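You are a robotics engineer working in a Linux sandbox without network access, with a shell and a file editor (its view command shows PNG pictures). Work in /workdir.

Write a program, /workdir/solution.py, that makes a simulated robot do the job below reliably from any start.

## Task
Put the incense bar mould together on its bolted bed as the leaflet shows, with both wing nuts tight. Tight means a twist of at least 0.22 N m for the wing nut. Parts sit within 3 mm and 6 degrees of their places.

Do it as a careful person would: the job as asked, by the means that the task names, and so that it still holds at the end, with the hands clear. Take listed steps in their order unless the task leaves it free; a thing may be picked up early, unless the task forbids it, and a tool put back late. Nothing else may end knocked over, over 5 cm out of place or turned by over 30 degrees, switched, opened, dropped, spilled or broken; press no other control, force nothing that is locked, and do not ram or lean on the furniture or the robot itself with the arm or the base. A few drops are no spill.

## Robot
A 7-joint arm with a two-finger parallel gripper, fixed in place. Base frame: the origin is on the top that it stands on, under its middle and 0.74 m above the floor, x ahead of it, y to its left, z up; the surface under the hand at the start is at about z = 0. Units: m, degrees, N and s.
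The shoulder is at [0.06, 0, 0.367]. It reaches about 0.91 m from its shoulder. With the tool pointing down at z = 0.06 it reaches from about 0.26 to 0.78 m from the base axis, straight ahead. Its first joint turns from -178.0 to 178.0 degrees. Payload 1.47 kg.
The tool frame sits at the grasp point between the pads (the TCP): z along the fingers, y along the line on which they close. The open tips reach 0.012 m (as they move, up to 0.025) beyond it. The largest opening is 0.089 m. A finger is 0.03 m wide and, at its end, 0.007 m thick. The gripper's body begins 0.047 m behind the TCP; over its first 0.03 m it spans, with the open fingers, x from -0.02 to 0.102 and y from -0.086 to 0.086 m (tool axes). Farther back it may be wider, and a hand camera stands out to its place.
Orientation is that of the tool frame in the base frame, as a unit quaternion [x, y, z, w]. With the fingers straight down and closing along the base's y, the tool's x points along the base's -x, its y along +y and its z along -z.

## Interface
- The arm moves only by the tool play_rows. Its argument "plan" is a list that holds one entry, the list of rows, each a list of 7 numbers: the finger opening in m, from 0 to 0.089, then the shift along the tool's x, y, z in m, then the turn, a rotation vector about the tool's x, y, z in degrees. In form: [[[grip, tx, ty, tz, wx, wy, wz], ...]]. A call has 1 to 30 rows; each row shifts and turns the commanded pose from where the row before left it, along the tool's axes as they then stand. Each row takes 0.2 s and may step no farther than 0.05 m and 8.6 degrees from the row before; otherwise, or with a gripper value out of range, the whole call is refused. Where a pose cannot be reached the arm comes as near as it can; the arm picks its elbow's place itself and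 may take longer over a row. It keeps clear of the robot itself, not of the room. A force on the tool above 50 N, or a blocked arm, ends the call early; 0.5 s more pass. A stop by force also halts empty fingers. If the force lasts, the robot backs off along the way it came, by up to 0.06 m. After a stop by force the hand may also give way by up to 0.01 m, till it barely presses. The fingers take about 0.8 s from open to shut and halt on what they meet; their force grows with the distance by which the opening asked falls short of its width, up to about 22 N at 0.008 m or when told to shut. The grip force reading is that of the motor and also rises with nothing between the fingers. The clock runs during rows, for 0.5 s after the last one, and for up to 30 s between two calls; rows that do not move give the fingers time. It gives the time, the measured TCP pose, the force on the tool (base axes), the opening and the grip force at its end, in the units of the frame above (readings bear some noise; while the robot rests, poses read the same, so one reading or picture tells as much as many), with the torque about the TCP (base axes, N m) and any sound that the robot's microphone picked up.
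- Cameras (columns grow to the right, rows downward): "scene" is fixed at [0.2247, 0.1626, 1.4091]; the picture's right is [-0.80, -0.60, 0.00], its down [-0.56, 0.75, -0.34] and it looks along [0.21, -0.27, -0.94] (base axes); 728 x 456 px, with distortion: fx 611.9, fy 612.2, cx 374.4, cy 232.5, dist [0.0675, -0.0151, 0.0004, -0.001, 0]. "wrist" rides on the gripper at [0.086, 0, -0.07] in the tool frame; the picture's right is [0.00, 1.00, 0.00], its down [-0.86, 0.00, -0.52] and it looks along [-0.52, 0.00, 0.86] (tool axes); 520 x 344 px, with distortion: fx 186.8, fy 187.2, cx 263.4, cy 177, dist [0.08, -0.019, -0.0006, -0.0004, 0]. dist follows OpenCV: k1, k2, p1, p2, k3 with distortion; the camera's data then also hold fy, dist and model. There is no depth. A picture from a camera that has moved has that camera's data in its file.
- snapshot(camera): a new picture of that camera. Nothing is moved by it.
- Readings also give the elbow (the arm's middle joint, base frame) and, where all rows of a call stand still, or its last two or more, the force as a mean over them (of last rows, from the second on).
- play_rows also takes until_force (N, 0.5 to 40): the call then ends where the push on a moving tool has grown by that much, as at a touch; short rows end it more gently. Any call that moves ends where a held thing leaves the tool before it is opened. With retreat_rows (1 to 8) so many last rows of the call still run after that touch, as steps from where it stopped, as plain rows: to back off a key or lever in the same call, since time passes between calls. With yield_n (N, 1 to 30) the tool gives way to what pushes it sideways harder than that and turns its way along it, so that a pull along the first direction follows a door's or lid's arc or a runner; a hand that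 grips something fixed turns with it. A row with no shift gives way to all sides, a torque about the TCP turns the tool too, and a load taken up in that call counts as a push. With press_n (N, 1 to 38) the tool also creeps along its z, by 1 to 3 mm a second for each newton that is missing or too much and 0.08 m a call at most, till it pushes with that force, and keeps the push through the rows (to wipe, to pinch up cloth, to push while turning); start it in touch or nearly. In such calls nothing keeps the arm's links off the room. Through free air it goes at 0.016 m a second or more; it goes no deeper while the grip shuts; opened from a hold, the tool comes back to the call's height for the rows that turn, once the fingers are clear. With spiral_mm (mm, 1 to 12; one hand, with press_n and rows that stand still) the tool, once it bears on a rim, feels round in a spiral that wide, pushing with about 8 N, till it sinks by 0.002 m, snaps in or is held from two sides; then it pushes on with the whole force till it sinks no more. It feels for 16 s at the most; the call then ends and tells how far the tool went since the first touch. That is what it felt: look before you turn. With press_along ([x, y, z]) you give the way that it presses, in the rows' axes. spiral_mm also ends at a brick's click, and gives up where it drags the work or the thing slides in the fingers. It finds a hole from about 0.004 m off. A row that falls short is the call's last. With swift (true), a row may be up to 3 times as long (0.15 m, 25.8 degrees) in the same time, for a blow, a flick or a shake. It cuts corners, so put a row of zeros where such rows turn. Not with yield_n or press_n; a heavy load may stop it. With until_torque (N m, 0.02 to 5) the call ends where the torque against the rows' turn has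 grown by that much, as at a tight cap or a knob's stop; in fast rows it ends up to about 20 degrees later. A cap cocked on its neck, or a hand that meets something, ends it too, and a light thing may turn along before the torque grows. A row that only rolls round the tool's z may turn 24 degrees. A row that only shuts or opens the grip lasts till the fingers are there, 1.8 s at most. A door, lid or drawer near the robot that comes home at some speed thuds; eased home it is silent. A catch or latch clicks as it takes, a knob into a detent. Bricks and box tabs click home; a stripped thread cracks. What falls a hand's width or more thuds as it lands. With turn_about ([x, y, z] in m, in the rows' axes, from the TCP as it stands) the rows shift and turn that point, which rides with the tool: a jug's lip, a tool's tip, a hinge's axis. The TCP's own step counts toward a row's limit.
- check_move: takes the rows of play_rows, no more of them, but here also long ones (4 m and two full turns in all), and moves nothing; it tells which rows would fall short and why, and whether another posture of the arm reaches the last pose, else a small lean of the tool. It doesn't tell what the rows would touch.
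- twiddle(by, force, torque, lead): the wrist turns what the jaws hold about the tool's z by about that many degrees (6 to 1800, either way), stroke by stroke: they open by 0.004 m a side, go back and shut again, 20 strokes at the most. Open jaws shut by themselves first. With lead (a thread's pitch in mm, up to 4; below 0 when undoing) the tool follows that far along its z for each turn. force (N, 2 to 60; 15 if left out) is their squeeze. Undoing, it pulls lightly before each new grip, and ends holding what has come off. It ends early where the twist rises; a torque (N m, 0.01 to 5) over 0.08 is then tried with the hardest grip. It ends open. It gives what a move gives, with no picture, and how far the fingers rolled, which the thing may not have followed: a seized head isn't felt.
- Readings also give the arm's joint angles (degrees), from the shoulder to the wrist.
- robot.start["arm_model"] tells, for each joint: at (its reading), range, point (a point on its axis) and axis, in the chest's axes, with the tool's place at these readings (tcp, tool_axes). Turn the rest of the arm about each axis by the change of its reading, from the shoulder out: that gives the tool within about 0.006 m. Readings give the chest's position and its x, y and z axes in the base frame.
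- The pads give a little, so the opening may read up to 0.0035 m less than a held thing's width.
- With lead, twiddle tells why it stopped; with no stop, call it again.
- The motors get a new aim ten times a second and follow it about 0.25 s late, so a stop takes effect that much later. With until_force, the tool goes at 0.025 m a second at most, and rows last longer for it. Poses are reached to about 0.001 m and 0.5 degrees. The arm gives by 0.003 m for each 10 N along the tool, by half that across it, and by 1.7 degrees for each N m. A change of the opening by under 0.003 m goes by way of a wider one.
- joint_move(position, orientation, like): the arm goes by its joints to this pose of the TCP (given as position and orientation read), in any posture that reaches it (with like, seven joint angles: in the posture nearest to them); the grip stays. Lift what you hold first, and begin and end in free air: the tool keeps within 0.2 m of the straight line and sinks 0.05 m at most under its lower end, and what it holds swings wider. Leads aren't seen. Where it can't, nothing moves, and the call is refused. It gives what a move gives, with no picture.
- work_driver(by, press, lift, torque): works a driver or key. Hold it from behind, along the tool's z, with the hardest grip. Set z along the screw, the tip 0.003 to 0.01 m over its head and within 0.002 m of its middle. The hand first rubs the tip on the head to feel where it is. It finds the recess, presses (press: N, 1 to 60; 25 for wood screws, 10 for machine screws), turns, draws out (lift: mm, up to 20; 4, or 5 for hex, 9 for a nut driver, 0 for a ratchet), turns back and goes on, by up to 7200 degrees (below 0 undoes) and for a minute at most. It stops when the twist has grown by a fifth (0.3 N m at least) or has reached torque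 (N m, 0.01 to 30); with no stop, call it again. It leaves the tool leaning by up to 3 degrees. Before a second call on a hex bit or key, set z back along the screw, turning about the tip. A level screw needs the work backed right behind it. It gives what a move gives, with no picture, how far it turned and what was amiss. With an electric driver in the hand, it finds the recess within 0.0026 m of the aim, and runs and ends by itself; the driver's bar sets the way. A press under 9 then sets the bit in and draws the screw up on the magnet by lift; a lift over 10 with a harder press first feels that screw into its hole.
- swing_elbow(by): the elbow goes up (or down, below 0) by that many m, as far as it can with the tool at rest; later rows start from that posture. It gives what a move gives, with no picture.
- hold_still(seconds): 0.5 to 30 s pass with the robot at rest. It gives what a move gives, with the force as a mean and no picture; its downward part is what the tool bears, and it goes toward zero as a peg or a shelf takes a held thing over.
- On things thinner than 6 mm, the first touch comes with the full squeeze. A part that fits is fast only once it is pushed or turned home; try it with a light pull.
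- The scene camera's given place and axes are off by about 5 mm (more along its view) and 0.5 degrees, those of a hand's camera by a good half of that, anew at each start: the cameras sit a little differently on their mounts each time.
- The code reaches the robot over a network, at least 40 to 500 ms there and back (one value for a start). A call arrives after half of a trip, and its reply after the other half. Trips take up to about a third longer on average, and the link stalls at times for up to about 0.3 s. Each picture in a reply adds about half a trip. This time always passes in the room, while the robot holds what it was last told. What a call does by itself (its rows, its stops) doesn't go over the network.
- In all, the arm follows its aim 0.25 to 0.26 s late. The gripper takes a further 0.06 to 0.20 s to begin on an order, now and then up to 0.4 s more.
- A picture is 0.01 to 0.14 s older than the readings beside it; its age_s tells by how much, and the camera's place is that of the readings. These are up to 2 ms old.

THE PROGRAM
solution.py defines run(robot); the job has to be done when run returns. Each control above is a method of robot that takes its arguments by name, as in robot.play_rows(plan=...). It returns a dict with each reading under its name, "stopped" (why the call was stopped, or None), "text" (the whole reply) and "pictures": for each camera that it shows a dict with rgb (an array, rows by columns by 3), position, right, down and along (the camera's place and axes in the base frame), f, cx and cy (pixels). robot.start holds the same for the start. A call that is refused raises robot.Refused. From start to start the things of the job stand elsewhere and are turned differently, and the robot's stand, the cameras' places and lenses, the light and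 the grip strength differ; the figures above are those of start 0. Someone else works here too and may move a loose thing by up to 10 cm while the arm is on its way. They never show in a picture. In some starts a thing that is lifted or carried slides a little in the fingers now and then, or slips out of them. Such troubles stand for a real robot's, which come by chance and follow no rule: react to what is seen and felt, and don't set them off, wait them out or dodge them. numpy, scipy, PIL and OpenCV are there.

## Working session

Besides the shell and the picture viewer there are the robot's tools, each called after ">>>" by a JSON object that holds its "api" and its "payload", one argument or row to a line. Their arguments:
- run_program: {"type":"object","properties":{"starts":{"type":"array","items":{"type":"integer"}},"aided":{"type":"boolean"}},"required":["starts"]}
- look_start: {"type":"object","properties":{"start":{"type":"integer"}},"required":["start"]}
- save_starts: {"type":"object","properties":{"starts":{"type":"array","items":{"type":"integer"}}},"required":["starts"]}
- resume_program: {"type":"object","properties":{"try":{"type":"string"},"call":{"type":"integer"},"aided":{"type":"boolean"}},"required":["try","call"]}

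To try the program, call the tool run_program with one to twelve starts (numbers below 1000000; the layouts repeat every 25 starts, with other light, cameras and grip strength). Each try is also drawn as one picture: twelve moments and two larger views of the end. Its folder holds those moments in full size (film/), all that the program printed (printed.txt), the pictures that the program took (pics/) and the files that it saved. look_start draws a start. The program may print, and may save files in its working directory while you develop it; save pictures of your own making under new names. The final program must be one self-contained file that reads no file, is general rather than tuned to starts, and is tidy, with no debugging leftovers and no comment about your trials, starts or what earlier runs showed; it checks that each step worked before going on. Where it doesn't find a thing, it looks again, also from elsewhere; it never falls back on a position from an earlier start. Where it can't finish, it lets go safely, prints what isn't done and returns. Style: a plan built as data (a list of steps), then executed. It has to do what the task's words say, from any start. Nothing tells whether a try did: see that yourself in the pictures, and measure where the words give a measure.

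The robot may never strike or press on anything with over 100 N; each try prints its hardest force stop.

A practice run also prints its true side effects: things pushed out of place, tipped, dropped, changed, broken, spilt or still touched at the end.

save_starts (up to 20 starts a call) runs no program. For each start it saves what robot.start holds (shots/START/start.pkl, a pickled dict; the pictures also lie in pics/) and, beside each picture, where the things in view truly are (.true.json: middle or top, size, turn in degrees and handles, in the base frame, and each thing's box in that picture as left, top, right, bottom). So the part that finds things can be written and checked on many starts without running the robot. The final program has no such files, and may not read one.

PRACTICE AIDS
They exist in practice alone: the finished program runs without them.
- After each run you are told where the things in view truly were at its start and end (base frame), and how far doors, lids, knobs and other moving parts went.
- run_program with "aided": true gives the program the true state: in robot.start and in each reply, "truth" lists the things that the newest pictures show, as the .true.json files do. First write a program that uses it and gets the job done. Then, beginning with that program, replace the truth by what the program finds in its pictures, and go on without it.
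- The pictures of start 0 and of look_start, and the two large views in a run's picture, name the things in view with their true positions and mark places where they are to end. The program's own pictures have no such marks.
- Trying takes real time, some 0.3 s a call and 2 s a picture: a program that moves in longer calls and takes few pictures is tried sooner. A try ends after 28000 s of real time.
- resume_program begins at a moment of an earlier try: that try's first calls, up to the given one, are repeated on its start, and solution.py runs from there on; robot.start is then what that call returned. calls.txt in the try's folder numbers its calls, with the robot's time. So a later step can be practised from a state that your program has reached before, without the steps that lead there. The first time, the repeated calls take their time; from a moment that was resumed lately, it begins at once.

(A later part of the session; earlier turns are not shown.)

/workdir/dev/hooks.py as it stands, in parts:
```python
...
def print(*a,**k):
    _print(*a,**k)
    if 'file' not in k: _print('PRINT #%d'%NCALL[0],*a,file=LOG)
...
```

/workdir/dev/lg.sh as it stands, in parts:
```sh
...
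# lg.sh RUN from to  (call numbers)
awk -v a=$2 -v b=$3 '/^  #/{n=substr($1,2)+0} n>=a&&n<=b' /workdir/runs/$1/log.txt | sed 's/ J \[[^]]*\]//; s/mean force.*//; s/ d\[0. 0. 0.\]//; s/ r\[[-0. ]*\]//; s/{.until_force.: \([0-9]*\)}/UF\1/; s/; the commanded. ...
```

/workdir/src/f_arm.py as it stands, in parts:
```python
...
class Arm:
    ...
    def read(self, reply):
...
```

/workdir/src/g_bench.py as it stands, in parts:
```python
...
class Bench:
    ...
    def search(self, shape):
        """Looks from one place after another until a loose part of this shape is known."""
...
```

```bash
cd /workdir; sed -n 828,936p runs/017_start11/log.txt | sed 's/mean force.*//; s/; the commanded.*//' | cut -c1-260
```

```text
  #571 t1317 play n3 d[0. 0. 0.] r[0. 0. 4.]  p [388.2 156.8 127.7] F [0.0, -0.6, 0.0] T [0.06, -0.02, 0.32] w4.7 J [-106   -7  134  151   12   25  -79] 
  #572 t1318 play n3 d[0. 0. 0.] r[0. 0. 4.]  p [388.2 156.8 127.7] F [0.2, -0.6, 0.1] T [0.24, 0.01, 0.4] w4.7 J [-105   -7  133  151   13   25  -75] 
  #573 t1320 play n3 d[0. 0. 0.] r[0. 0. 4.]  p [388.2 156.8 127.7] F [1.5, -0.3, -0.2] T [-0.3, -0.02, 0.46] w4.7 J [-104   -7  132  151   13   25  -71] 
  #574 t1321 play n3 d[0. 0. 0.] r[0. 0. 4.]  p [388.3 156.8 127.7] F [0.3, 0.1, 0.9] T [-0.14, 0.01, 0.61] w4.7 J [-104   -7  131  151   13   25  -68] 
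  -> tighten True
  #575 t1323 play n2 d[0. 0. 0.] r[0. 0. 0.]  p [388.3 156.8 127.6] F [-0.6, 0.0, -0.4] T [0.0, 0.0, -0.01] w29.9 J [-103   -7  131  151   13   25  -67] 
check_seat wing nut
  #576 t1324 play n4 d[  0.   0. -25.] r[ 0.  0. -0.]  p [388.1 156.4 152.4] F [-0.8, -0.1, -0.6] T [0.01, 0.0, 0.01] w29.9 J [-100    0  126  151    0   29  -57]
  #578 t1326 play n6 d[  0.1   0.1 -50. ] r[ 0.  0. -0.]  p [387.  157.3 201.6] F [0.4, 0.8, 0.6] T [0.03, 0.02, -0.01] w29.9 J [-107   12  132  149  -14   40  -46]
  fit check_seat wing nut [577, 579] m0.90 s1.00 moved [-0.2 -0.1 -0.1] [-0.4 -2.1 -0.1]
    check_seat TRUE-belief [ 0.6 -0.6  0.5] tilt 0 (belief 2.1)
choose
  drop 0.0 cpu 0.1
grip wing nut
  at [289. -13.  -0.] grasp [-0.  -0.  38.2] [  0. 180.   0.] w4+14 lean 0 span/roll [174.  51.]
  #580 t1332 play n21 d[-137.4  114.1  110. ] r[ -0.1  -0.1 137.3]  p [318.8  13.   92.4] F [-0.7, -0.1, 0.2] T [0.01, 0.01, 0.01] w17.7 J [-125    3  124  171  -12   11   36] stops so far: 1 stopped in row 18: the arm was blocked (arm near the robot's body)
PRINT #580 Setback: the hand did not get there (stopped in row 18: the arm was blocked (arm near the robot's body)
regroup
  #581 t1334 play n4 d[  0.   0. -40.] r[-0.  0.  0.] {'until_force': 15} p [320.3  13.1 132.9] F [-0.2, -0.3, -0.7] T [0.0, 0.0, -0.02] w17.7 J [-138   19  132  170  -33   27   49] stops so far: 1
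choose
  drop 0.0 cpu 0.1
grip wing nut
  at [289. -13.  -0.] grasp [ 0.   0.  38.2] [180.   0.   0.] w4+14 lean 0 span/roll [ 174. -129.]
  #582 t1337 play n22 d[-28.4  -3.   41.7] r[   0.1    0.1 -149.4]  p [314.5   8.7  90.9] F [-0.4, 0.1, -0.2] T [0.01, 0.0, -0.01] w17.7 J [-130    3  128  172  -14   10   10] stops so far: 2 stopped in row 6: the arm was blocked (arm near the robot's body)
PRINT #582 Setback: the hand did not get there (stopped in row 6: the arm was blocked (arm near the robot's body)
regroup
  #583 t1339 play n4 d[ -0.   0. -40.] r[-0.  0. -0.] {'until_force': 15} p [314.9   8.8 131.7] F [-0.5, -0.1, 0.1] T [0.03, 0.0, 0.02] w17.7 J [-141   19  134  171  -33   27   23] stops so far: 2
choose
  drop 0.0 cpu 0.1
grip wing nut
  at [289. -13.  -0.] grasp [-0.  -0.  38.2] [  0. 180.   0.] w4+14 lean 0 span/roll [174.  51.]
  #584 t1341 play n10 d[-14.2  28.7  40.5] r[ 0.3 -0.2 56.1]  p [309.1   3.5  90. ] F [0.3, 0.7, 0.4] T [-0.01, -0.01, 0.05] w17.7 J [-135    3  131  172  -15   10   24] stops so far: 3 stopped in row 5: the arm was blocked (arm near the robot's body)
PRINT #584 Setback: the hand did not get there (stopped in row 5: the arm was blocked (arm near the robot's body)
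regroup
  #585 t1344 play n4 d[  0.  -0. -40.] r[0. 0. 0.] {'until_force': 15} p [309.    3.4 129.6] F [-0.1, 0.1, -0.3] T [0.01, -0.01, -0.02] w17.7 J [-145   19  136  172  -32   26   35] stops so far: 3
choose
  drop 0.0 cpu 0.1
grip wing nut
  at [289. -13.  -0.] grasp [ 0.   0.  38.2] [180.   0.   0.] w4+14 lean 0 span/roll [ 174. -129.]
  #586 t1345 play n21 d[-18.6  -4.1  38.3] r[   0.     0.2 -137.9]  p [307.1   2.1  91.3] F [0.3, 0.2, 0.5] T [-0.02, -0.03, 0.01] w17.7 J [-137    4  132  172  -18   11   14] stops so far: 4 stopped in row 4: the arm was blocked (arm near the robot's body)
PRINT #586 Setback: the hand did not get there (stopped in row 4: the arm was blocked (arm near the robot's body)
regroup
  #587 t1348 play n5 d[  0.  -0. -40.] r[0. 0. 0.] {'until_force': 15} p [308.5   2.4 132. ] F [-0.5, -0.1, -0.2] T [0.0, -0.02, -0.01] w17.7 J [-146   20  137  172  -32   27   24] stops so far: 4
choose
  drop 0.0 cpu 0.1
grip wing nut
  at [289. -13.  -0.] grasp [-0.  -0.  38.2] [  0. 180.   0.] w4+14 lean 0 span/roll [174.  51.]
  #588 t1350 play n10 d[-10.   20.9  40.8] r[ 0.5  0.1 52.8]  p [297.2  -6.6  90.7] F [-0.2, -0.3, -0.4] T [0.0, -0.02, 0.02] w17.7 J [-145    5  137  174  -22   11   44] stops so far: 5 stopped in row 7: the arm was blocked (arm near the robot's body)
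PRINT #588 Setback: the hand did not get there (stopped in row 7: the arm was blocked (arm near the robot's body)
regroup
  #589 t1353 play n4 d[  0.   0. -40.] r[ 0. -0.  0.] {'until_force': 15} p [297.4  -6.3 130.4] F [-0.3, 0.9, 0.5] T [0.02, 0.01, 0.0] w17.7 J [-151   22  139  174  -33   27   51] stops so far: 5
choose
  drop 0.0 cpu 0.1
grip wing nut
  at [289. -13.  -0.] grasp [ 0.   0.  38.2] [180.   0.   0.] w4+14 lean 0 span/roll [ 174. -129.]
  #590 t1357 play n23 d[-7.  -0.6 39.1] r[  -0.     0.3 -156. ]  p [291.6 -11.2  91.6] F [-0.7, -0.9, -0.2] T [0.01, 0.01, 0.05] w17.7 J [-152    6  141  175  -23   11  -63] stops so far: 6 stopped in row 17: the arm was blocked (arm near the robot's body)
PRINT #590 Setback: the hand did not get there (stopped in row 17: the arm was blocked (arm near the robot's body)
regroup
  #591 t1360 play n5 d[  0.   0. -40.] r[ 0.  0. -0.] {'until_force': 15} p [291.  -11.8 131.6] F [0.0, -0.1, -0.3] T [0.01, 0.0, 0.0] w17.7 J [-155   24  141  175  -33   28  -57] stops so far: 6
choose
  drop 0.0 cpu 0.1
grip wing nut
  at [289. -13.  -0.] grasp [-0.  -0.  38.2] [  0. 180.   0.] w4+14 lean 0 span/roll [174.  51.]
  #592 t1364 play n20 d[-1.   0.7 40.3] r[  0.1   0.2 130.1]  p [290.8 -12.6  91.1] F [0.2, -0.1, 0.6] T [0.0, -0.04, -0.01] w17.7 J [-155    6  145  176  -20   10   64] stops so far: 6
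  fit check_place wing nut [593] m0.07 s0.98 moved [5.1 3.1 0. ] [ 0.   0.  -3.4]
  fit check_place wing nut [593] m0.04 s1.00 moved [0.3 3.2 0. ] [-0.   0.   0.4]
PRINT #593 Setback: the wing nut is not where it was.
regroup
  #594 t1367 play n5 d[  0.  -0. -40.] r[-0.  0.  0.] {'until_force': 15} p [290.5 -12.4 131.3] F [1.0, 0.3, -0.6] T [-0.01, -0.01, 0.03] w17.7 J [-156   24  142  175  -32   28   72] stops so far: 6
  #595 t1372 play n21 d[ -4.3  -0.5 -83.4] r[  -2.2   -0.9 -131.4]  p [289.5 -10.  215.2] F [0.4, 0.0, -0.3] T [0.01, 0.0, 0.0] w17.7 J [-147   50  142  170  -36   61  -49] stops so far: 6
  #597 t1376 play n13 d[-0.2  3.1  0.4] r[ 3.6 -0.2 79.8]  p [292.2 -13.7 214.3] F [0.2, -0.9, 0.3] T [-0.01, 0.04, -0.02] w17.7 J [-149   46  141  168  -31   59   24] stops so far: 6
  #599 t1380 play n13 d[-1.2  1.7 -0.3] r[ 3.5  0.1 80.1]  p [289.9 -14.7 214.6] F [0.3, -0.1, 1.2] T [0.03, -0.02, -0.01] w17.7 J [-151   51  140  170  -33   58  103] stops so far: 6
recover wing nut [289. -13.  -0.] [596, 598, 600] True m0.79 cpu 10 [-210.   22.   12.] up [ 0.1  0.9 -0.5]  TRUE-belief [-0.8  1.  -0.1] tilt 122 (belief 121.1)
choose
  drop None cpu 0.0
relay
grip wing nut
  at [263. -16.  13.] grasp [ 4.  31.3  5.5] [ -15.7  119.3 -119.3] w11+12 lean 36 span/roll [177.  -3.]
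  #601 t1400 play n27 d[-48.5 -11.6 126. ] r[ -28.4   18.4 -121.9]  p [288.9 -12.1  99. ] F [-0.4, -0.3, 0.0] T [0.0, 0.01, -0.01] w23.0 J [-157   10  146  176  -17   14   86] stops so far: 7 stopped in row 4: the arm was blocked (arm near the robot's body)
PRINT #601 Setback: the hand did not get there (stopped in row 4: the arm was blocked (arm near the robot's body)
regroup
  #602 t1403 play n5 d[  0.  -0. -40.] r[-0. -0. -0.] {'until_force': 15} p [289.7 -13.5 139.2] F [0.7, -0.1, 0.0] T [0.02, -0.02, -0.02] w23.0 J [-157   26  143  175  -29   31   93] stops so far: 7
choose
  drop None cpu 0.0
relay
grip wing nut
  at [263. -16.  13.] grasp [ 4.  31.3  5.5] [ -15.7  119.3 -119.3] w11+12 lean 36 span/roll [177.  -3.]
  #603 t1415 play n24 d[-51.4 -13.6  50.7] r[ -28.1   17.8 -117.5]  p [241.6  26.1  77.8] F [-0.1, 0.4, -0.1] T [0.01, -0.01, -0.01] w23.0 J [-121   -5  156  170  -58   36   52] stops so far: 7
  fit check_place wing nut [596, 598, 600, 604] m0.79 s1.00 moved [ 0.6  0.5 -0.2] [ 0.8 -1.6 -1. ]
  fit check_place wing nut [604] m0.88 s0.96 moved [0.1 0.1 0.1] [ 0.   0.  -0.1]
  #605 t1418 play n4 d[-1.7 -0.7 40.2] r[-0.4  1.1  1.9]  p [244.4   1.6  44.6] F [0.2, 0.5, 0.5] T [-0.01, -0.01, 0.0] w23.0 J [-116  -19  145  168  -74   24   66] stops so far: 7
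  fit check_place wing nut [596, 598, 600, 604, 606] m0.71 s1.00 moved [ 0. -0.  0.] [ 0.1 -0.3 -0.1]
  fit check_place wing nut [606] m0.53 s0.83 moved [0.2 0.2 0.3] [-0.1  0.  -0.1]
  #607 t1420 play n2 d[ 0.5 -0.6 -0.6] r[0.  0.5 0. ]  p [244.4   2.9  44.5] F [0.4, 0.7, -0.9] T [-0.04, 0.0, 0.0] w23.0 J [-115  -19  145  168  -74   24   68] stops so far: 7
  #608 t1421 play n2 d[ 0.  0. -0.] r[0.5 0.  0.5]  p [244.8   3.   44.5] F [-1.2, -0.4, 0.4] T [0.02, -0.01, 0.04] w23.0 J [-115  -19  144  168  -75   24   68] stops so far: 7
  #609 t1422 play n4 d[-0.   0.   9.6] r[-0.  0. -0.] {'until_force': 5} p [246.   -2.2  36.3] F [-0.6, 0.3, -0.1] T [0.01, -0.02, 0.01] w23.0 J [-116  -23  144  167  -78   21   71] stops so far: 7
  #610 t1424 play n2 d[-0.5  0.6  0.6] r[-0.  0. -0.]  p [246.   -2.1  36.4] F [0.3, 0.6, 0.4] T [-0.01, -0.02, -0.02] w23.0 J [-116  -23  144  167  -78   21   71] stops so far: 7
  #611 t1425 play n2 d[-0.5  0.6  0.6] r[-0.  0. -0.]  p [245.7  -3.1  37.1] F [-0.4, -0.5, -0.6] T [-0.01, -0.02, 0.02] w23.0 J [-116  -22  143  167  -79   21   71] stops so far: 7
  #612 t1426 play n2 d[0. 0. 0.] r[0. 0. 0.]  p [245.7  -3.1  37.1] F [-1.5, -0.2, 0.4] T [0.0, 0.0, 0.02] w12.2 J [-116  -22  143  167  -79   21   71] 
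  #613 t1428 play n4 d[ -4.1   9.5 -14.7] r[-0.  0. -0.] {'until_force': 15} p [246.3  -4.   55. ] F [0.2, 0.1, -1.5] T [-0.01, 0.0, -0.02] w12.2 J [-115  -15  141  170  -75   26   65] stops so far: 7
put_down wing nut
  #614 t1439 play n29 d[270.2 -76.4 -76.3] r[31.7 -0.1 -4.4]  p [388.6 255.4  63.2] F [-0.5, -0.4, -0.3] T [0.0, 0.01, 0.02] w12.2 J [-116  -32  155  125   20   42  -16] stops so far: 7
  #615 t1442 play n13 d[ 6.3  0.  24.4] r[-0.  0.  0.] {'until_force': 4} p [389.2 256.7  40.1] F [-0.3, 0.4, 0.7] T [-0.01, 0.0, -0.04] w12.2 J [-117  -36  157  124   22   40  -18] stops so far: 7 stopped in row 13: the force on the tool changed by as much as
let_go wing nut
  #616 t1443 play n2 d[0. 0. 0.] r[0. 0. 0.]  p [389.4 256.7  40. ] F [0.3, -0.5, -0.4] T [-0.01, 0.02, -0.05] w15.3 J [-117  -36  157  124   22   40  -18] 
  #617 t1445 play n2 d[0. 0. 0.] r[0. 0. 0.]  p [389.3 256.7  40. ] F [-0.5, 0.3, -0.3] T [-0.01, 0.02, -0.03] w25.1 J [-117  -36  157  124   22   40  -18] 
  #618 t1447 play n6 d[ -0.   0. -60.] r[-0.  0.  0.]  p [400.9 264.4  97. ] F [0.3, 0.4, -0.5] T [0.0, -0.03, 0.01] w25.1 J [-114  -30  151  122   18   48  -15] stops so far: 7
  #619 t1451 play n17 d[ -11.3   -8.3 -116.4] r[-10.2   8.4 -77.5]  p [393.4 260.3 215.1] F [0.5, -0.3, -0.3] T [0.0, -0.01, -0.01] w25.1 J [-105   -2  144  136   -2   44  -77] stops so far: 7
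  #621 t1455 play n15 d[-50.3 -48.6  18.8] r[-11.5  17.6  80.1]  p [330.7 213.2 184.1] F [0.2, -0.1, -0.9] T [0.01, -0.01, 0.01] w25.1 J [-124   17  151  169  -42    5   30] stops so far: 7
```

```bash
cd /workdir; sed -n 938,992p runs/017_start11/log.txt | sed 's/mean force.*//; s/; the commanded.*//' | cut -c1-230; cat start0/*.txt 2>/dev/null | head -30; ls start0 runs/017_start11
```

```text
recover wing nut [395. 255.   9.] [620, 622, 624] True m0.99 cpu 11 [ 73. 120.   7.] up [-0.2  1.  -0.1]  TRUE-belief [-1.2  0.6  0.4] tilt 90 (belief 93.5)
choose
  drop None cpu 0.0
relay
grip wing nut
  at [394. 253.   8.] grasp [ 4.7 28.9  5.5] [ -15.7  119.3 -119.3] w11+12 lean 4 span/roll [346.   1.]
  #625 t1478 play n16 d[ -4.2   4.6 127.2] r[ -5.    3.5 -81.3]  p [381.5 254.3  87.3] F [0.0, 0.0, -0.4] T [-0.01, 0.01, 0.0] w37.1 J [-113  -21  155  140   14   23   -8] stops so far: 7
  fit check_place wing nut [620, 622, 624, 626] m0.96 s1.00 moved [-0.2  0.5  0.1] [-1.7  0.  -2.5]
  fit check_place wing nut [626] m0.93 s0.96 moved [0.1 0.1 0.1] [-0.1 -0.  -0.1]
  #627 t1480 play n4 d[-3.4  0.2 40. ] r[ 1.9  2.6 -0.5]  p [380.1 249.8  47.2] F [0.7, 0.0, 0.3] T [-0.03, 0.0, -0.03] w37.1 J [-121  -27  164  141   23   13  -17] stops so far: 7
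  fit check_place wing nut [620, 622, 624, 626, 628] m0.94 s1.00 moved [-0.3  0.2 -0.1] [-0.5  0.1  0.3]
  fit check_place wing nut [628] m0.86 s0.94 moved [ 0.1  0.1 -0. ] [-0.1  0.2 -0.1]
  #629 t1482 play n2 d[0.8 0.6 0. ] r[ 0.5  0.  -0.5]  p [380.6 250.3  48.4] F [-0.3, -0.1, 0.4] T [-0.01, 0.03, -0.03] w37.1 J [-122  -27  165  141   24   13  -19] stops so far: 7
  #630 t1484 play n5 d[ 0.  -0.  13.3] r[-0.  0. -0.] {'until_force': 5} p [381.5 250.1  33.5] F [0.3, -0.7, -0.1] T [0.01, -0.01, 0.01] w37.1 J [-124  -30  167  140   26   11  -20] stops so far: 7
  #631 t1485 play n2 d[ 0.1  0.1 -2. ] r[-0.  0. -0.]  p [381.7 250.1  35.8] F [0.1, 0.6, 0.0] T [-0.04, 0.0, 0.01] w37.1 J [-124  -29  167  140   25   11  -20] stops so far: 7
  #632 t1487 play n2 d[0. 0. 0.] r[0. 0. 0.]  p [381.8 250.1  35.7] F [0.0, 0.2, -0.1] T [0.02, 0.0, 0.02] w12.3 J [-124  -29  167  140   25   11  -20] 
  #633 t1488 play n4 d[  0.4   0.5 -18. ] r[ 0. -0.  0.] {'until_force': 15} p [381.9 250.4  53.2] F [0.3, 0.2, -1.1] T [0.01, 0.0, 0.0] w12.3 J [-121  -26  164  141   24   14  -19] stops so far: 7
put_down wing nut
  #634 t1494 play n8 d[11.6  1.2 -9.2] r[  1.5 -16.3   0.2]  p [389.1 256.1  62.5] F [0.2, -0.4, 0.2] T [0.04, 0.02, -0.02] w12.3 J [-116  -33  154  125   21   42  -17] stops so far: 7
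  #635 t1498 play n14 d[ 6.7  0.1 25.7] r[-0.  0. -0.] {'until_force': 4} p [389.5 255.6  38.3] F [0.2, -0.2, 0.7] T [-0.01, -0.03, 0.01] w12.3 J [-116  -37  156  124   24   40  -18] stops so far: 7 stopped in row 14: the force on
let_go wing nut
  #636 t1500 play n2 d[0. 0. 0.] r[0. 0. 0.]  p [389.5 255.7  38.2] F [1.1, -0.5, -0.4] T [0.0, -0.02, -0.03] w15.3 J [-116  -37  155  123   23   40  -18] 
  #637 t1501 play n2 d[0. 0. 0.] r[0. 0. 0.]  p [389.5 255.6  38.2] F [0.8, -0.2, 0.0] T [0.0, -0.03, 0.02] w25.7 J [-116  -37  155  123   23   40  -18] 
  #638 t1503 play n6 d[ -0.  -0. -60.] r[0. 0. 0.]  p [402.3 265.7  95.6] F [0.2, -0.2, -0.2] T [-0.02, -0.02, 0.05] w25.7 J [-112  -31  150  121   20   49  -16] stops so far: 7
  #639 t1508 play n17 d[ -14.1   -9.  -117.4] r[-10.4   8.7 -78. ]  p [390.8 259.3 216.6] F [0.1, 0.3, -0.2] T [-0.02, 0.02, 0.01] w25.7 J [-106    0  145  136   -4   44  -76] stops so far: 7
  #641 t1512 play n15 d[-49.7 -46.6  20.2] r[-11.3  17.2  81. ]  p [331.5 211.  181.6] F [-0.3, 0.3, 0.1] T [0.01, 0.01, 0.0] w25.7 J [-125   16  152  169  -43    5   30] stops so far: 7
  #643 t1516 play n15 d[ 55.  -42.4 -17.9] r[-11.1 -17.6  80.5]  p [393.6 256.8 214.1] F [-0.1, -0.1, 0.7] T [0.0, 0.0, -0.01] w25.7 J [-101   -1  137  136    6   44   75] stops so far: 7
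recover wing nut [395. 254.   9.] [640, 642, 644] True m0.99 cpu 11 [ 72. 119.   7.] up [-0.2  1.  -0. ]  TRUE-belief [-1.1  0.6 -0.2] tilt 90 (belief 92.5)
choose
  drop None cpu 0.0
relay
grip wing nut
  at [394. 251.   8.] grasp [ 4.7 28.9  5.5] [ -15.7  119.3 -119.3] w11+12 lean 3 span/roll [345.   2.]
  #645 t1536 play n16 d[ -5.2   5.8 128.6] r[ -4.3   3.  -80.1]  p [380.9 252.6  88.3] F [0.6, -0.2, 0.4] T [0.02, 0.01, -0.02] w36.5 J [-116  -20  157  140   14   23   -8] stops so far: 7
  fit check_place wing nut [640, 642, 644, 646] m0.94 s1.00 moved [ 0.1  0.8 -0. ] [-0.2 -0.5 -1.7]
  fit check_place wing nut [646] m0.92 s0.96 moved [0.2 0.1 0.1] [-0.1 -0.1 -0.1]
  #647 t1538 play n4 d[-2.4  0.3 41.1] r[0.6 2.3 0.6]  p [380.2 248.2  46.7] F [0.3, 0.2, 0.3] T [-0.01, 0.01, 0.01] w36.5 J [-122  -27  164  141   22   13  -15] stops so far: 7
  fit check_place wing nut [640, 642, 644, 646, 648] m0.91 s1.00 moved [-0.3  0.2  0.1] [-0.8  0.  -0.1]
  fit check_place wing nut [648] m0.86 s0.94 moved [0.1 0.1 0.2] [-0.1  0.  -0.1]
  #649 t1540 play n2 d[ 0.6 -0.8 -0. ] r[ 0.5  0.  -0.5]  p [381.  249.8  47. ] F [-0.1, -0.9, -0.4] T [-0.02, 0.04, 0.01] w36.5 J [-122  -27  165  141   23   13  -16] stops so far: 7
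  #650 t1541 play n2 d[-1.4  0.2 -0. ] r[0.5 0.  0. ]  p [380.1 248.7  47. ] F [-0.1, 0.2, 0.2] T [-0.01, 0.04, 0.02] w36.5 J [-123  -27  166  141   23   13  -16] stops so far: 7
  #651 t1543 play n4 d[ 0.   0.  11.9] r[-0.  0. -0.] {'until_force': 5} p [379.2 248.1  33.9] F [-0.6, 0.6, -0.3] T [0.0, -0.01, 0.01] w36.5 J [-125  -29  168  140   25   11  -18] stops so far: 7
  #652 t1544 play n2 d[ 1.4 -0.2 -1. ] r[-0.  0. -0.]  p [380.5 249.1  34.9] F [-0.1, 0.2, 0.2] T [0.03, 0.0, 0.0] w36.5 J [-124  -29  167  140   25   12  -17] stops so far: 7
  #653 t1546 play n2 d[0. 0. 0.] r[0. 0. 0.]  p [380.5 249.   34.7] F [-0.7, -0.7, 0.2] T [0.01, 0.02, -0.01] w12.1 J [-124  -29  167  140   25   12  -17] 
  #654 t1547 play n4 d[  0.3   0.4 -18. ] r[-0.  0. -0.] {'until_force': 15} p [380.2 247.9  52.7] F [-0.9, 0.0, -0.1] T [-0.01, 0.0, -0.03] w12.1 J [-122  -26  164  141   23   14  -16] stops so far: 7
put_down wing nut
  #655 t1554 play n8 d[13.8 -0.1 -8.9] r[  0.9 -16.1  -2.3]  p [388.9 257.1  59.8] F [-0.2, 0.7, 0.2] T [0.01, 0.02, 0.03] w12.1 J [-115  -33  154  124   22   43  -18] stops so far: 7
  #656 t1558 play n13 d[ 6.4  0.1 24. ] r[ 0.  0. -0.] {'until_force': 4} p [389.3 256.7  37.6] F [-0.3, -0.3, -0.5] T [0.0, 0.01, -0.01] w12.1 J [-116  -37  155  123   24   40  -19] stops so far: 7 stopped in row 13: the force on
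let_go wing nut
  #657 t1559 play n2 d[0. 0. 0.] r[0. 0. 0.]  p [389.3 256.6  37.5] F [0.3, -0.5, 0.1] T [0.01, 0.04, 0.02] w14.6 J [-116  -37  155  123   24   40  -19] 
  #658 t1560 play n2 d[0. 0. 0.] r[0. 0. 0.]  p [389.3 256.6  37.5] F [0.4, -0.5, -0.3] T [0.0, 0.01, 0.03] w24.4 J [-116  -37  155  123   24   40  -19] 
  #659 t1562 play n7 d[  0.  -0. -60.] r[ 0. -0.  0.]  p [401.5 266.6  95.8] F [0.2, 0.2, -0.1] T [0.0, 0.01, 0.01] w24.4 J [-112  -31  150  121   20   49  -16] stops so far: 7
  #660 t1567 play n17 d[ -13.2   -8.2 -117.3] r[-10.5   8.3 -77.5]  p [392.  260.7 214.4] F [-1.2, 0.2, 0.0] T [-0.01, 0.0, 0.01] w24.4 J [-105   -1  144  136   -4   44  -76] stops so far: 7
  #662 t1571 play n15 d[-50.  -47.1  18.1] r[-11.   18.   80.4]  p [332.  213.6 181.9] F [0.2, -0.1, -0.5] T [-0.02, 0.03, 0.0] w24.4 J [-123   16  150  169  -41    5   28] stops so far: 7
  #664 t1575 play n15 d[ 54.9 -41.  -17.8] r[-11.5 -17.2  80.9]  p [394.5 258.2 216.8] F [0.8, -0.1, 0.1] T [0.0, -0.04, 0.04] w24.4 J [-100   -1  137  136    5   44   75] stops so far: 7
runs/017_start11:
calls.txt
film
film.png
log.txt
pics
printed.txt
solution.py
views.pkl

start0:
pics
```

```bash
cd /workdir; cat > /tmp/j3.py <<'E'
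import re,glob,sys
import numpy as np
for f in sorted(glob.glob('runs/01[3-7]_*/log.txt')):
    J=[];N=[]
    for l in open(f):
        m=re.search(r'#(\d+) .* J \[([^]]*)\]',l)
        if m: J.append([int(x) for x in m.group(2).split()]); N.append(int(m.group(1)))
    J=np.array(J)
    if len(J)<5: continue
    print(f[5:-8],len(J),'J3 by tenths',[int(c[np.abs(c).argmax()]) for c in np.array_split(J[:,2],10)],'blocked',open(f).read().count('was blocked'))
E
python /tmp/j3.py
```

```text
013_start2 109 J3 by tenths [-20, -21, -16, -24, -27, -28, 2, -36, -27, -33] blocked 0
013_start5 147 J3 by tenths [-59, -37, -16, -20, -22, -19, -46, -35, -33, -15] blocked 0
014_start0 280 J3 by tenths [62, -15, -31, -6, 14, 16, 23, 18, 6, 5] blocked 0
014_start1 348 J3 by tenths [-38, -55, -37, -42, -31, -38, -40, -136, -98, -98] blocked 0
014_start10 166 J3 by tenths [-58, 53, 125, 93, 94, 94, 86, 86, 86, 85] blocked 0
014_start2 285 J3 by tenths [-19, 34, 18, 2, 18, 25, 21, 27, 22, 14] blocked 0
014_start3 164 J3 by tenths [23, 9, 36, 30, 38, 14, 13, 12, 12, 11] blocked 0
014_start4 220 J3 by tenths [-26, 24, 24, 8, 11, -23, 4, 4, 3, 3] blocked 0
014_start6 153 J3 by tenths [56, 42, 76, 66, 66, 62, 59, 55, 54, 53] blocked 0
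014_start7 199 J3 by tenths [-70, -24, -19, -23, -24, -22, -24, -26, -24, -24] blocked 0
014_start8 219 J3 by tenths [62, 23, -20, -1, -2, -2, -2, -2, -2, -2] blocked 0
014_start9 184 J3 by tenths [24, 64, 124, 170, 154, 153, 146, 145, 142, 141] blocked 0
015_start2 376 J3 by tenths [-19, -17, 8, 32, 42, 35, -19, -19, -31, -30] blocked 0
015_start5 389 J3 by tenths [-59, 26, -150, -90, -90, -91, -90, -91, -89, -90] blocked 0
016_start15 110 J3 by tenths [62, 6, 27, 94, -44, -110, -37, -48, -26, -132] blocked 0
016_start16 219 J3 by tenths [-60, 24, 42, 55, 32, 45, 21, -87, -111, -107] blocked 0
016_start17 150 J3 by tenths [-23, -12, -15, 16, 22, 26, 72, 72, 42, -124] blocked 0
016_start18 288 J3 by tenths [-56, 22, -21, 4, 3, 29, 15, 36, -43, 46] blocked 0
016_start19 215 J3 by tenths [-28, -13, -18, -22, -11, 16, 20, 58, 129, 86] blocked 0
016_start20 223 J3 by tenths [63, 50, 54, 45, 46, 56, 52, -32, -20, -121] blocked 0
016_start21 184 J3 by tenths [62, 6, -11, 9, 14, 13, 19, -66, 87, 123] blocked 0
016_start22 171 J3 by tenths [-54, 90, 159, 167, 144, 95, 118, 116, 120, 126] blocked 0
016_start23 229 J3 by tenths [-24, 28, 30, 23, 21, 20, 29, 36, 51, 55] blocked 0
016_start24 151 J3 by tenths [56, 59, 132, 29, 37, 46, 60, -103, -106, -103] blocked 2
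017_start10 463 J3 by tenths [92, 103, 164, 163, 150, 155, 119, 95, 73, 72] blocked 0
017_start11 808 J3 by tenths [118, 61, 52, 97, 152, 157, 176, 176, 100, 105] blocked 14
017_start2 467 J3 by tenths [52, 143, 143, 136, 133, 114, 119, 115, 124, 106] blocked 0
017_start20 433 J3 by tenths [67, 59, 74, 99, 86, 91, 71, -19, 65, 22] blocked 0
017_start5 169 J3 by tenths [-59, 56, 26, 60, 124, 144, 144, 55, 50, 62] blocked 0
017_start8 535 J3 by tenths [62, 142, 147, 128, 132, 116, 108, 78, 73, 32] blocked 4
```

```bash
cd /workdir; grep -E "^  #" runs/017_start11/log.txt | sed -E 's/^  (#[0-9]+) .* p (\[[^]]*\]).* J (\[[^]]*\]).*/\1 \2 \3/' | awk 'NR<=260 && NR%4==0' | cut -c1-100
```

```text
#5 [372.6 103.1 320.2] [  6 -42  12 158  11  48  -8]
#13 [419.8  99.8 149.2] [-10   2  25 149  -2  29 -45]
#21 [ 335.  -184.5   46.5] [-38  19   2 156  -7   5 104]
#26 [ 334.1 -183.3   53. ] [-37  17   2 156  -6   7 103]
#32 [458.7 147.7  63. ] [-23  33  38 134 -48  27  10]
#36 [458.8 147.9  34.5] [-20  38  34 132 -54  25  15]
#42 [254.3 -32.1 102.6] [-53 -12  44 171  30  34   4]
#48 [240.2 -19.3  41.2] [-46  13  30 173   0  10  25]
#52 [323.9  10.8 128.6] [-40 -11  45 164  19  33 -20]
#59 [239.6  48.3  90.9] [ -34    3   25  167   41   42 -125]
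#65 [195.3  96.5  42.6] [ -40   26   32  165   42   30 -172]
#69 [193.4  97.4  60.7] [ -45   20   38  167   41   33 -170]
#75 [476.8 201.5  77.7] [-65 -81 116 128  54  32  64]
#79 [478.4 201.3  60.3] [-66 -82 118 127  55  31  65]
#86 [270.8  12.2 141.3] [-41 -26  42 170  40  47  19]
#93 [276.7  -8.7  81.8] [-50  10  33 159  16  39  20]
#99 [257.5  15.7  29.2] [-45  24  29 161  12  24  21]
#103 [365.8 370.1  30.3] [ 13  67  36 140   9 -68 -41]
#107 [373.8 383.9 213. ] [ 86  17 -35 119   9  48 -85]
#115 [389.9 399.   47.1] [ 66  60 -22  77  19  77 -10]
#120 [382.9 390.7  30.8] [ 66  60 -22  80  20  75 -11]
#124 [382.6 390.6  31. ] [ 67  60 -22  80  19  74 -11]
#128 [400.7 406.1  28. ] [ 20  74  29 128  -3 -74 -34]
#133 [344.1 335.8 175.4] [  0  12  61 155  48 -19 -43]
#141 [422.9 433.6  48. ] [ 58  70 -17  54  14  88  -6]
#145 [416.8 425.   28.1] [ 60  70 -19  59  17  84  -8]
#149 [400.5 407.   30.4] [ 24  61  27 133   9 -58 -30]
#153 [409.2 419.1 214.6] [ 65  23 -15 107   4  52 -82]
#161 [408.3 415.8  61.2] [ 49  39   1 110  -1  31 -90]
#166 [408.1 415.7  38.5] [ 49  42   1 110  -2  29 -90]
#171 [360.5  48.3  81.5] [ 52  10 -36 161  29  13  34]
#176 [360.4  48.9  56.7] [ 41  17 -21 158  45   9  21]
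#182 [582.5 335.1 106.5] [ 50  48 -22  88  22  48 -12]
#188 [581.6 334.3  50. ] [ 50  55 -21  87  25  44 -14]
#192 [458.1 130.5 100.2] [ 46  20 -26 139  20  25 -42]
#197 [384.  108.3 181. ] [ 25 -16 -13 171 -23   2  17]
#205 [453.5 144.2  72.2] [  4  22  18 146  28   1 -53]
#209 [455.5 145.3  62.6] [  5  24  17 146  28  -1 -52]
#213 [455.7 145.4  62.5] [  5  24  17 146  28  -1 -52]
#217 [222.3 387.5 231.3] [119  57 -21 105 -57 110  63]
#221 [403.8 423.4  60.6] [ 46  40   6 109 -16  32  23]
#225 [413.4 422.6  26.6] [ 41  45   9 107 -13  29  18]
#231 [410.4 419.  214.1] [ 30  23  21 107  -7  51  84]
#238 [409.6 419.4  60.3] [ 25  44  26 108 -31  36  30]
#242 [409.4 418.7  42.4] [ 25  46  26 107 -34  34  32]
#246 [439.5 380.7 123.2] [ 16  35  31 111 -27  41  21]
#253 [425.  399.2  99.4] [ 11  42  39 109 -39  43  32]
#259 [424.9 396.8  41.5] [ 15  48  33 108 -44  37  35]
#263 [435.4 110.8 105.2] [-34  20  46 144 -33  26  -5]
#269 [433.9 110.5  83.9] [-29  23  39 144 -38  22  -1]
#273 [434.7 110.2  64.2] [-24  26  34 142 -44  20   3]
#278 [434.7 110.4  93.9] [-32  20  40 147 -37  16  -3]
#283 [433.  108.2  91.3] [-32  20  40 148 -37  15  -4]
#287 [433.7 109.1  65.1] [-24  26  33 143 -42  20   2]
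#291 [433.4 110.4 100.7] [-33  18  42 148 -32  16  -7]
#296 [432.9 110.5  75.2] [-24  23  34 144 -38  20   0]
#300 [433.4 111.2  64. ] [-21  25  31 143 -42  19   2]
#307 [596.7 307.5  69. ] [  6  54  30  87 -33  47  17]
#312 [421.7 122.9 110.6] [-31  16  46 146 -28  25  -6]
#318 [420.8 122.3  87.9] [-25  20  38 146 -35  21  -1]
#322 [419.9 122.8  64.7] [-20  24  31 144 -41  19   4]
#329 [603.3 384.4  67.9] [ 16  63  30  70 -33  55  19]
#334 [603.3 384.8  50.5] [ 17  65  29  69 -34  54  19]
#339 [477.9 128.5 105.2] [-28  24  40 137 -34  24  -5]
#344 [478.7 129.3  76.5] [-21  30  34 132 -38  28   0]
```

```bash
cd /workdir; f=runs/017_start8/log.txt; for r in 172,200 578,590 630,660 862,890; do sed -n ${r}p $f | sed 's/mean force.*//; s/; the commanded.*//' | grep -v "^  fit" | cut -c1-230; echo ...; done
```

```text
  #124 t302 play n2 d[0. 0. 0.] r[0. 0. 0.]  p [427.6 -73.7  30.7] F [-0.1, 0.1, -0.1] T [0.0, -0.01, -0.04] w74.2 J [-47  47  37 116 -32  61  21] 
  #125 t303 play n2 d[0. 0. 0.] r[0. 0. 0.]  p [427.6 -73.7  30.6] F [0.0, 0.0, -1.1] T [-0.01, -0.01, 0.02] w84.3 J [-47  47  37 116 -32  61  21] 
  #126 t305 play n6 d[ -0.  -0. -60.] r[-0.  0. -0.]  p [456.  -77.5  81.7] F [0.0, -0.3, 0.1] T [-0.01, -0.01, -0.04] w85.0 J [-47  43  39 111 -27  69  19]
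  #127 t310 play n19 d[ -39.3  -27.7 -120. ] r[-19.6  19.3 -77.7]  p [411.  -69.4 215.2] F [0.5, 0.4, 0.9] T [0.02, 0.0, -0.04] w85.0 J [-121   28  111  146  -38   52  -50]
  #129 t314 play n14 d[-32.9 -30.2  17. ] r[-5.1 10.7 80.5]  p [362.2 -61.1 192.9] F [-0.4, -0.2, 0.3] T [0.0, 0.02, -0.02] w84.4 J [-155   32  134  168  -45   31   31]
  #131 t317 play n14 d[ 35.5 -26.3 -16.5] r[ -5.4 -10.7  80.3]  p [408.7 -72.  215. ] F [0.0, 0.1, -0.5] T [0.05, 0.01, 0.03] w84.9 J [-149   15  136  149  -11   43   87]
recover end comb [425. -73.  12.] [128, 130, 132] True m0.98 cpu 12 [ 41. 196.  11.] up [-0.  1. -0.]  TRUE-belief [ 0.8  1.5 -0.2] tilt 90 (belief 91.8)
choose
  drop None cpu 0.0
relay
grip end comb
  at [426. -73.  11.] grasp [ 0. 18. 33.] [100.8 100.8 -41.8] w72+12 lean 47 span/roll [249.  -4.]
  #133 t344 play n23 d[-28.1  36.3 126.9] r[ 26.4  34.4 -82.3]  p [355.5 -61.7  67.5] F [0.2, -0.1, 0.4] T [-0.01, -0.03, -0.02] w87.6 J [-120  -27  126  169  176   47 -144] out of reach, approached as far as the arm can: row 22 (
PRINT #133 Setback: the hand did not get there (out of reach).
regroup
  #134 t347 play n4 d[ -0.   0. -40.] r[ 0. -0.  0.] {'until_force': 15} p [334.3 -57.3  89.6] F [-0.9, 0.5, 0.3] T [-0.01, 0.01, 0.0] w87.6 J [-153   -3  142  174  176   41 -172] out of reach, approached as far as the arm can: ro
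choose
  drop None cpu 0.0
relay
grip end comb
  at [426. -73.  11.] grasp [ 0.  23.1 31. ] [110.4 110.4 -29.6] w72+12 lean 62 span/roll [297.  -7.]
  #135 t359 play n8 d[-13.3   0.4  26.4] r[ 0.4 17.8 -4.1]  p [335.2 -58.   87.3] F [-0.1, -0.2, -0.1] T [-0.02, -0.05, 0.0] w87.6 J [-153   -5  142  174  175   44 -170] out of reach, approached as far as the arm can: row 1 (row 1
  #136 t360 play n4 d[-14.6   0.2  25.1] r[ 0.1 16.7 -3.9]  p [335.  -57.7  87.5] F [0.2, -0.3, 0.1] T [0.01, 0.02, -0.01] w87.6 J [-153   -5  142  174  175   44 -171] out of reach, approached as far as the arm can: row 1 (row 1: 
PRINT #136 Setback: the hand did not get there (out of reach).
regroup
  #137 t361 play n4 d[  0.  -0. -40.] r[-0. -0. -0.] {'until_force': 15} p [335.  -57.7  87.5] F [-0.2, -0.6, -0.1] T [-0.03, -0.02, -0.03] w87.6 J [-153   -5  142  174  175   44 -171] out of reach, approached as far as the arm ca
choose
  drop None cpu 0.0
relay
...
    check_seat TRUE-belief [ 0.6 -1.2  1.7] tilt 0 (belief 1.8)
choose
  drop 0.0 cpu 1.1
grip rammer
  at [ 626. -384.    8.] grasp [-0.  -0.  59.5] [  0. 180.   0.] w13+12 lean 0 span/roll [611. -29.]
  #392 t848 play n10 d[246.3  88.   25.4] r[0.1 0.2 5.2]  p [ 599.5 -377.8  123.5] F [0.8, -0.7, 0.1] T [-0.02, 0.02, 0.02] w24.5 J [-175  -90   90   70   89   90  -61] out of reach, approached as far as the arm can: row 9 (row 9:
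  #393 t849 play n2 d[27.1  5.1 -2.1] r[0.2 0.2 0.4]  p [ 601.4 -377.3  124.3] F [-0.4, -0.3, 0.6] T [0.0, 0.02, 0.02] w24.5 J [-175  -91   88   70   91   91  -61] out of reach, approached as far as the arm can: row 1 (row 1: join
PRINT #393 Setback: the hand did not get there (out of reach).
regroup
  #394 t851 play n5 d[ -0.  -0. -40.] r[ 0. -0.  0.] {'until_force': 15} p [ 602.4 -375.4  166.5] F [0.9, -0.4, 0.0] T [0.01, 0.07, 0.02] w24.5 J [-175  -84   91   69   84   91  -61]
choose
  drop 0.0 cpu 0.6
...
choose
  drop 16.0 cpu 1.5
grip rammer
  at [ 623. -424.    8.] grasp [ 2.7 -0.  62.5] [  -0. -165.   -0.] w13+12 lean 15 span/roll [580. -36.]
  #421 t896 play n11 d[214.6 162.   86.5] r[-1.   0.2  4.6]  p [ 600.2 -418.6  129.5] F [0.3, 0.3, 0.6] T [-0.02, 0.07, -0.01] w24.3 J [-176  -91   89   80  106   86  -71] out of reach, approached as far as the arm can: row 10 (ro
  #422 t897 play n2 d[4.4 4.3 2.7] r[-0.3  0.1 -0.1]  p [ 600.8 -418.8  128.7] F [0.0, 0.3, 0.3] T [0.02, 0.0, 0.04] w24.3 J [-176  -91   90   80  106   85  -71] out of reach, approached as far as the arm can: row 1 (row 1: joint 
PRINT #422 Setback: the hand did not get there (out of reach).
regroup
  #423 t899 play n5 d[ -0.  -0. -40.] r[-0.  0.  0.] {'until_force': 15} p [ 589.  -418.6  165.1] F [0.1, 0.2, 0.5] T [0.02, -0.02, -0.04] w24.3 J [-174  -89   86   83  104   89  -72]
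choose
  drop 16.0 cpu 1.5
grip rammer
  at [ 623. -424.    8.] grasp [-0.  -0.  59.5] [  0. 180.   0.] w13+12 lean 0 span/roll [631. -32.]
  #424 t902 play n5 d[24.1  3.5 44.1] r[ -0.3 -15.2  -0.1]  p [ 592.2 -419.7  154.2] F [-0.1, 0.8, -0.8] T [0.0, -0.02, 0.02] w24.3 J [-175  -88   90   80  101   86  -71] out of reach, approached as far as the arm can: row 1 (row 
  #425 t903 play n3 d[25.3  2.6 33.6] r[ -0.1 -13.7  -0.1]  p [ 592.1 -419.6  154.2] F [-0.2, 0.1, -0.9] T [0.0, -0.01, 0.02] w24.3 J [-175  -88   90   80  101   86  -71] out of reach, approached as far as the arm can: row 1 (row 
PRINT #425 Setback: the hand did not get there (out of reach).
regroup
  #426 t905 play n4 d[  0.   0. -40.] r[ 0. -0. -0.] {'until_force': 15} p [ 582.7 -418.9  194.7] F [-0.1, -0.1, 0.7] T [-0.02, 0.04, -0.01] w24.3 J [-175  -84   87   82   98   89  -72]
choose
  drop 16.0 cpu 2.2
grip rammer
  at [ 623. -424.    8.] grasp [ 2.7  0.  62.5] [178.5   0.  -23.5] w13+12 lean 15 span/roll [580. 144.]
  #427 t911 play n27 d[-13.3 -13.1  70.3] r[  0.8  -0.  179.9]  p [ 595.2 -419.6  127.4] F [0.6, 0.0, 0.6] T [-0.01, 0.03, -0.02] w24.3 J [-175  -94   87   80  108   88   23] out of reach, approached as far as the arm can: row 15 
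  #428 t912 play n12 d[-4.  -8.2  1.9] r[ 0.4 -0.4 86.5]  p [ 597.8 -418.3  127.4] F [-0.1, -0.5, -0.2] T [-0.03, -0.01, 0.06] w24.3 J [-176  -90   91   80  103   84   38] out of reach, approached as far as the arm can: row 3 (row
PRINT #428 Setback: the hand did not get there (out of reach).
regroup
  #429 t914 play n5 d[ -0.  -0. -40.] r[ 0. -0. -0.] {'until_force': 15} p [ 588.  -417.6  166.3] F [-0.5, 0.2, -0.3] T [0.01, -0.01, 0.02] w24.3 J [-174  -86   89   82  100   87   37]
choose
  drop 16.0 cpu 1.4
grip rammer
  at [ 623. -424.    8.] grasp [ 5.2  0.  63.6] [173.9   0.  -46.6] w13+12 lean 30 span/roll [541. 137.]
...
    check_seat TRUE-belief [ 0.3 -0.2  1.5] tilt 0 (belief 0.7)
choose
  drop 0.0 cpu 0.0
grip wing nut
  at [ 217. -158.   -0.] grasp [-0.  -0.  38.2] [  0. 180.   0.] w4+14 lean 0 span/roll [168. -22.]
  #579 t1224 play n10 d[-166.2  -63.3  110.6] r[ 0.1  0.2 46. ]  p [ 236.2 -168.9   90.2] F [0.8, 0.3, 1.0] T [0.01, 0.02, 0.01] w17.9 J [-80  -4  41 174  18  10 -38] stops so far: 1 stopped in row 10: the arm was blocked (arm nea
PRINT #579 Setback: the hand did not get there (stopped in row 10: the arm was blocked (arm near the robot's body)
regroup
  #580 t1226 play n4 d[  0.   0. -40.] r[ 0. -0.  0.] {'until_force': 15} p [ 236.1 -169.2  130.9] F [-0.7, 0.2, 0.4] T [0.0, 0.02, 0.06] w17.9 J [-71 -20  35 173  28  25 -45] stops so far: 1
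choose
  drop 0.0 cpu 0.1
grip wing nut
  at [ 217. -158.   -0.] grasp [-0.  -0.  38.2] [  0. 180.   0.] w4+14 lean 0 span/roll [168. -22.]
  #581 t1228 play n4 d[-21.9  -3.6  39.5] r[-0.3 -0.3  5.6]  p [ 217.6 -158.3   91.5] F [-0.6, -0.4, 0.2] T [-0.03, -0.03, -0.03] w17.9 J [-72  -8  36 177  26  10 -38] stops so far: 1
  #583 t1229 play n4 d[-0.5  0.6 40.4] r[0.  0.2 0.4]  p [ 217.3 -158.1   90.8] F [-0.4, 0.3, -0.1] T [0.0, 0.02, 0.01] w17.9 J [-72  -7  36 177  25  10 -38] stops so far: 2 stopped in row 2: the arm was blocked (arm near the robo
  #585 t1231 play n6 d[-0.8  0.4 40. ] r[-0.   0.   0.5]  p [ 217.  -159.3   88.7] F [0.0, 0.1, -0.2] T [-0.01, 0.02, 0.0] w17.9 J [-73  -6  36 177  24   9 -37] stops so far: 3 stopped in row 2: the arm was blocked (arm near the r
PRINT #585 Setback: the hand met something.
regroup
  #586 t1233 play n5 d[ -0.   0. -40.] r[0. 0. 0.] {'until_force': 15} p [ 216.3 -158.3  128.3] F [1.0, 0.1, -1.0] T [-0.03, -0.02, -0.02] w17.9 J [-66 -24  32 177  29  26 -40] stops so far: 3
choose
  drop 0.0 cpu 0.1
grip wing nut
  at [ 217. -158.   -0.] grasp [-0.  -0.  38.2] [  0. 180.   0.] w4+14 lean 0 span/roll [168. -21.]
  #587 t1235 play n4 d[ 0.5  0.1 37. ] r[0.  0.1 0.4]  p [ 217.  -159.4   91.8] F [0.1, 0.5, 0.0] T [0.0, -0.02, -0.02] w17.9 J [-70  -8  34 177  26  10 -38] stops so far: 3
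...
```

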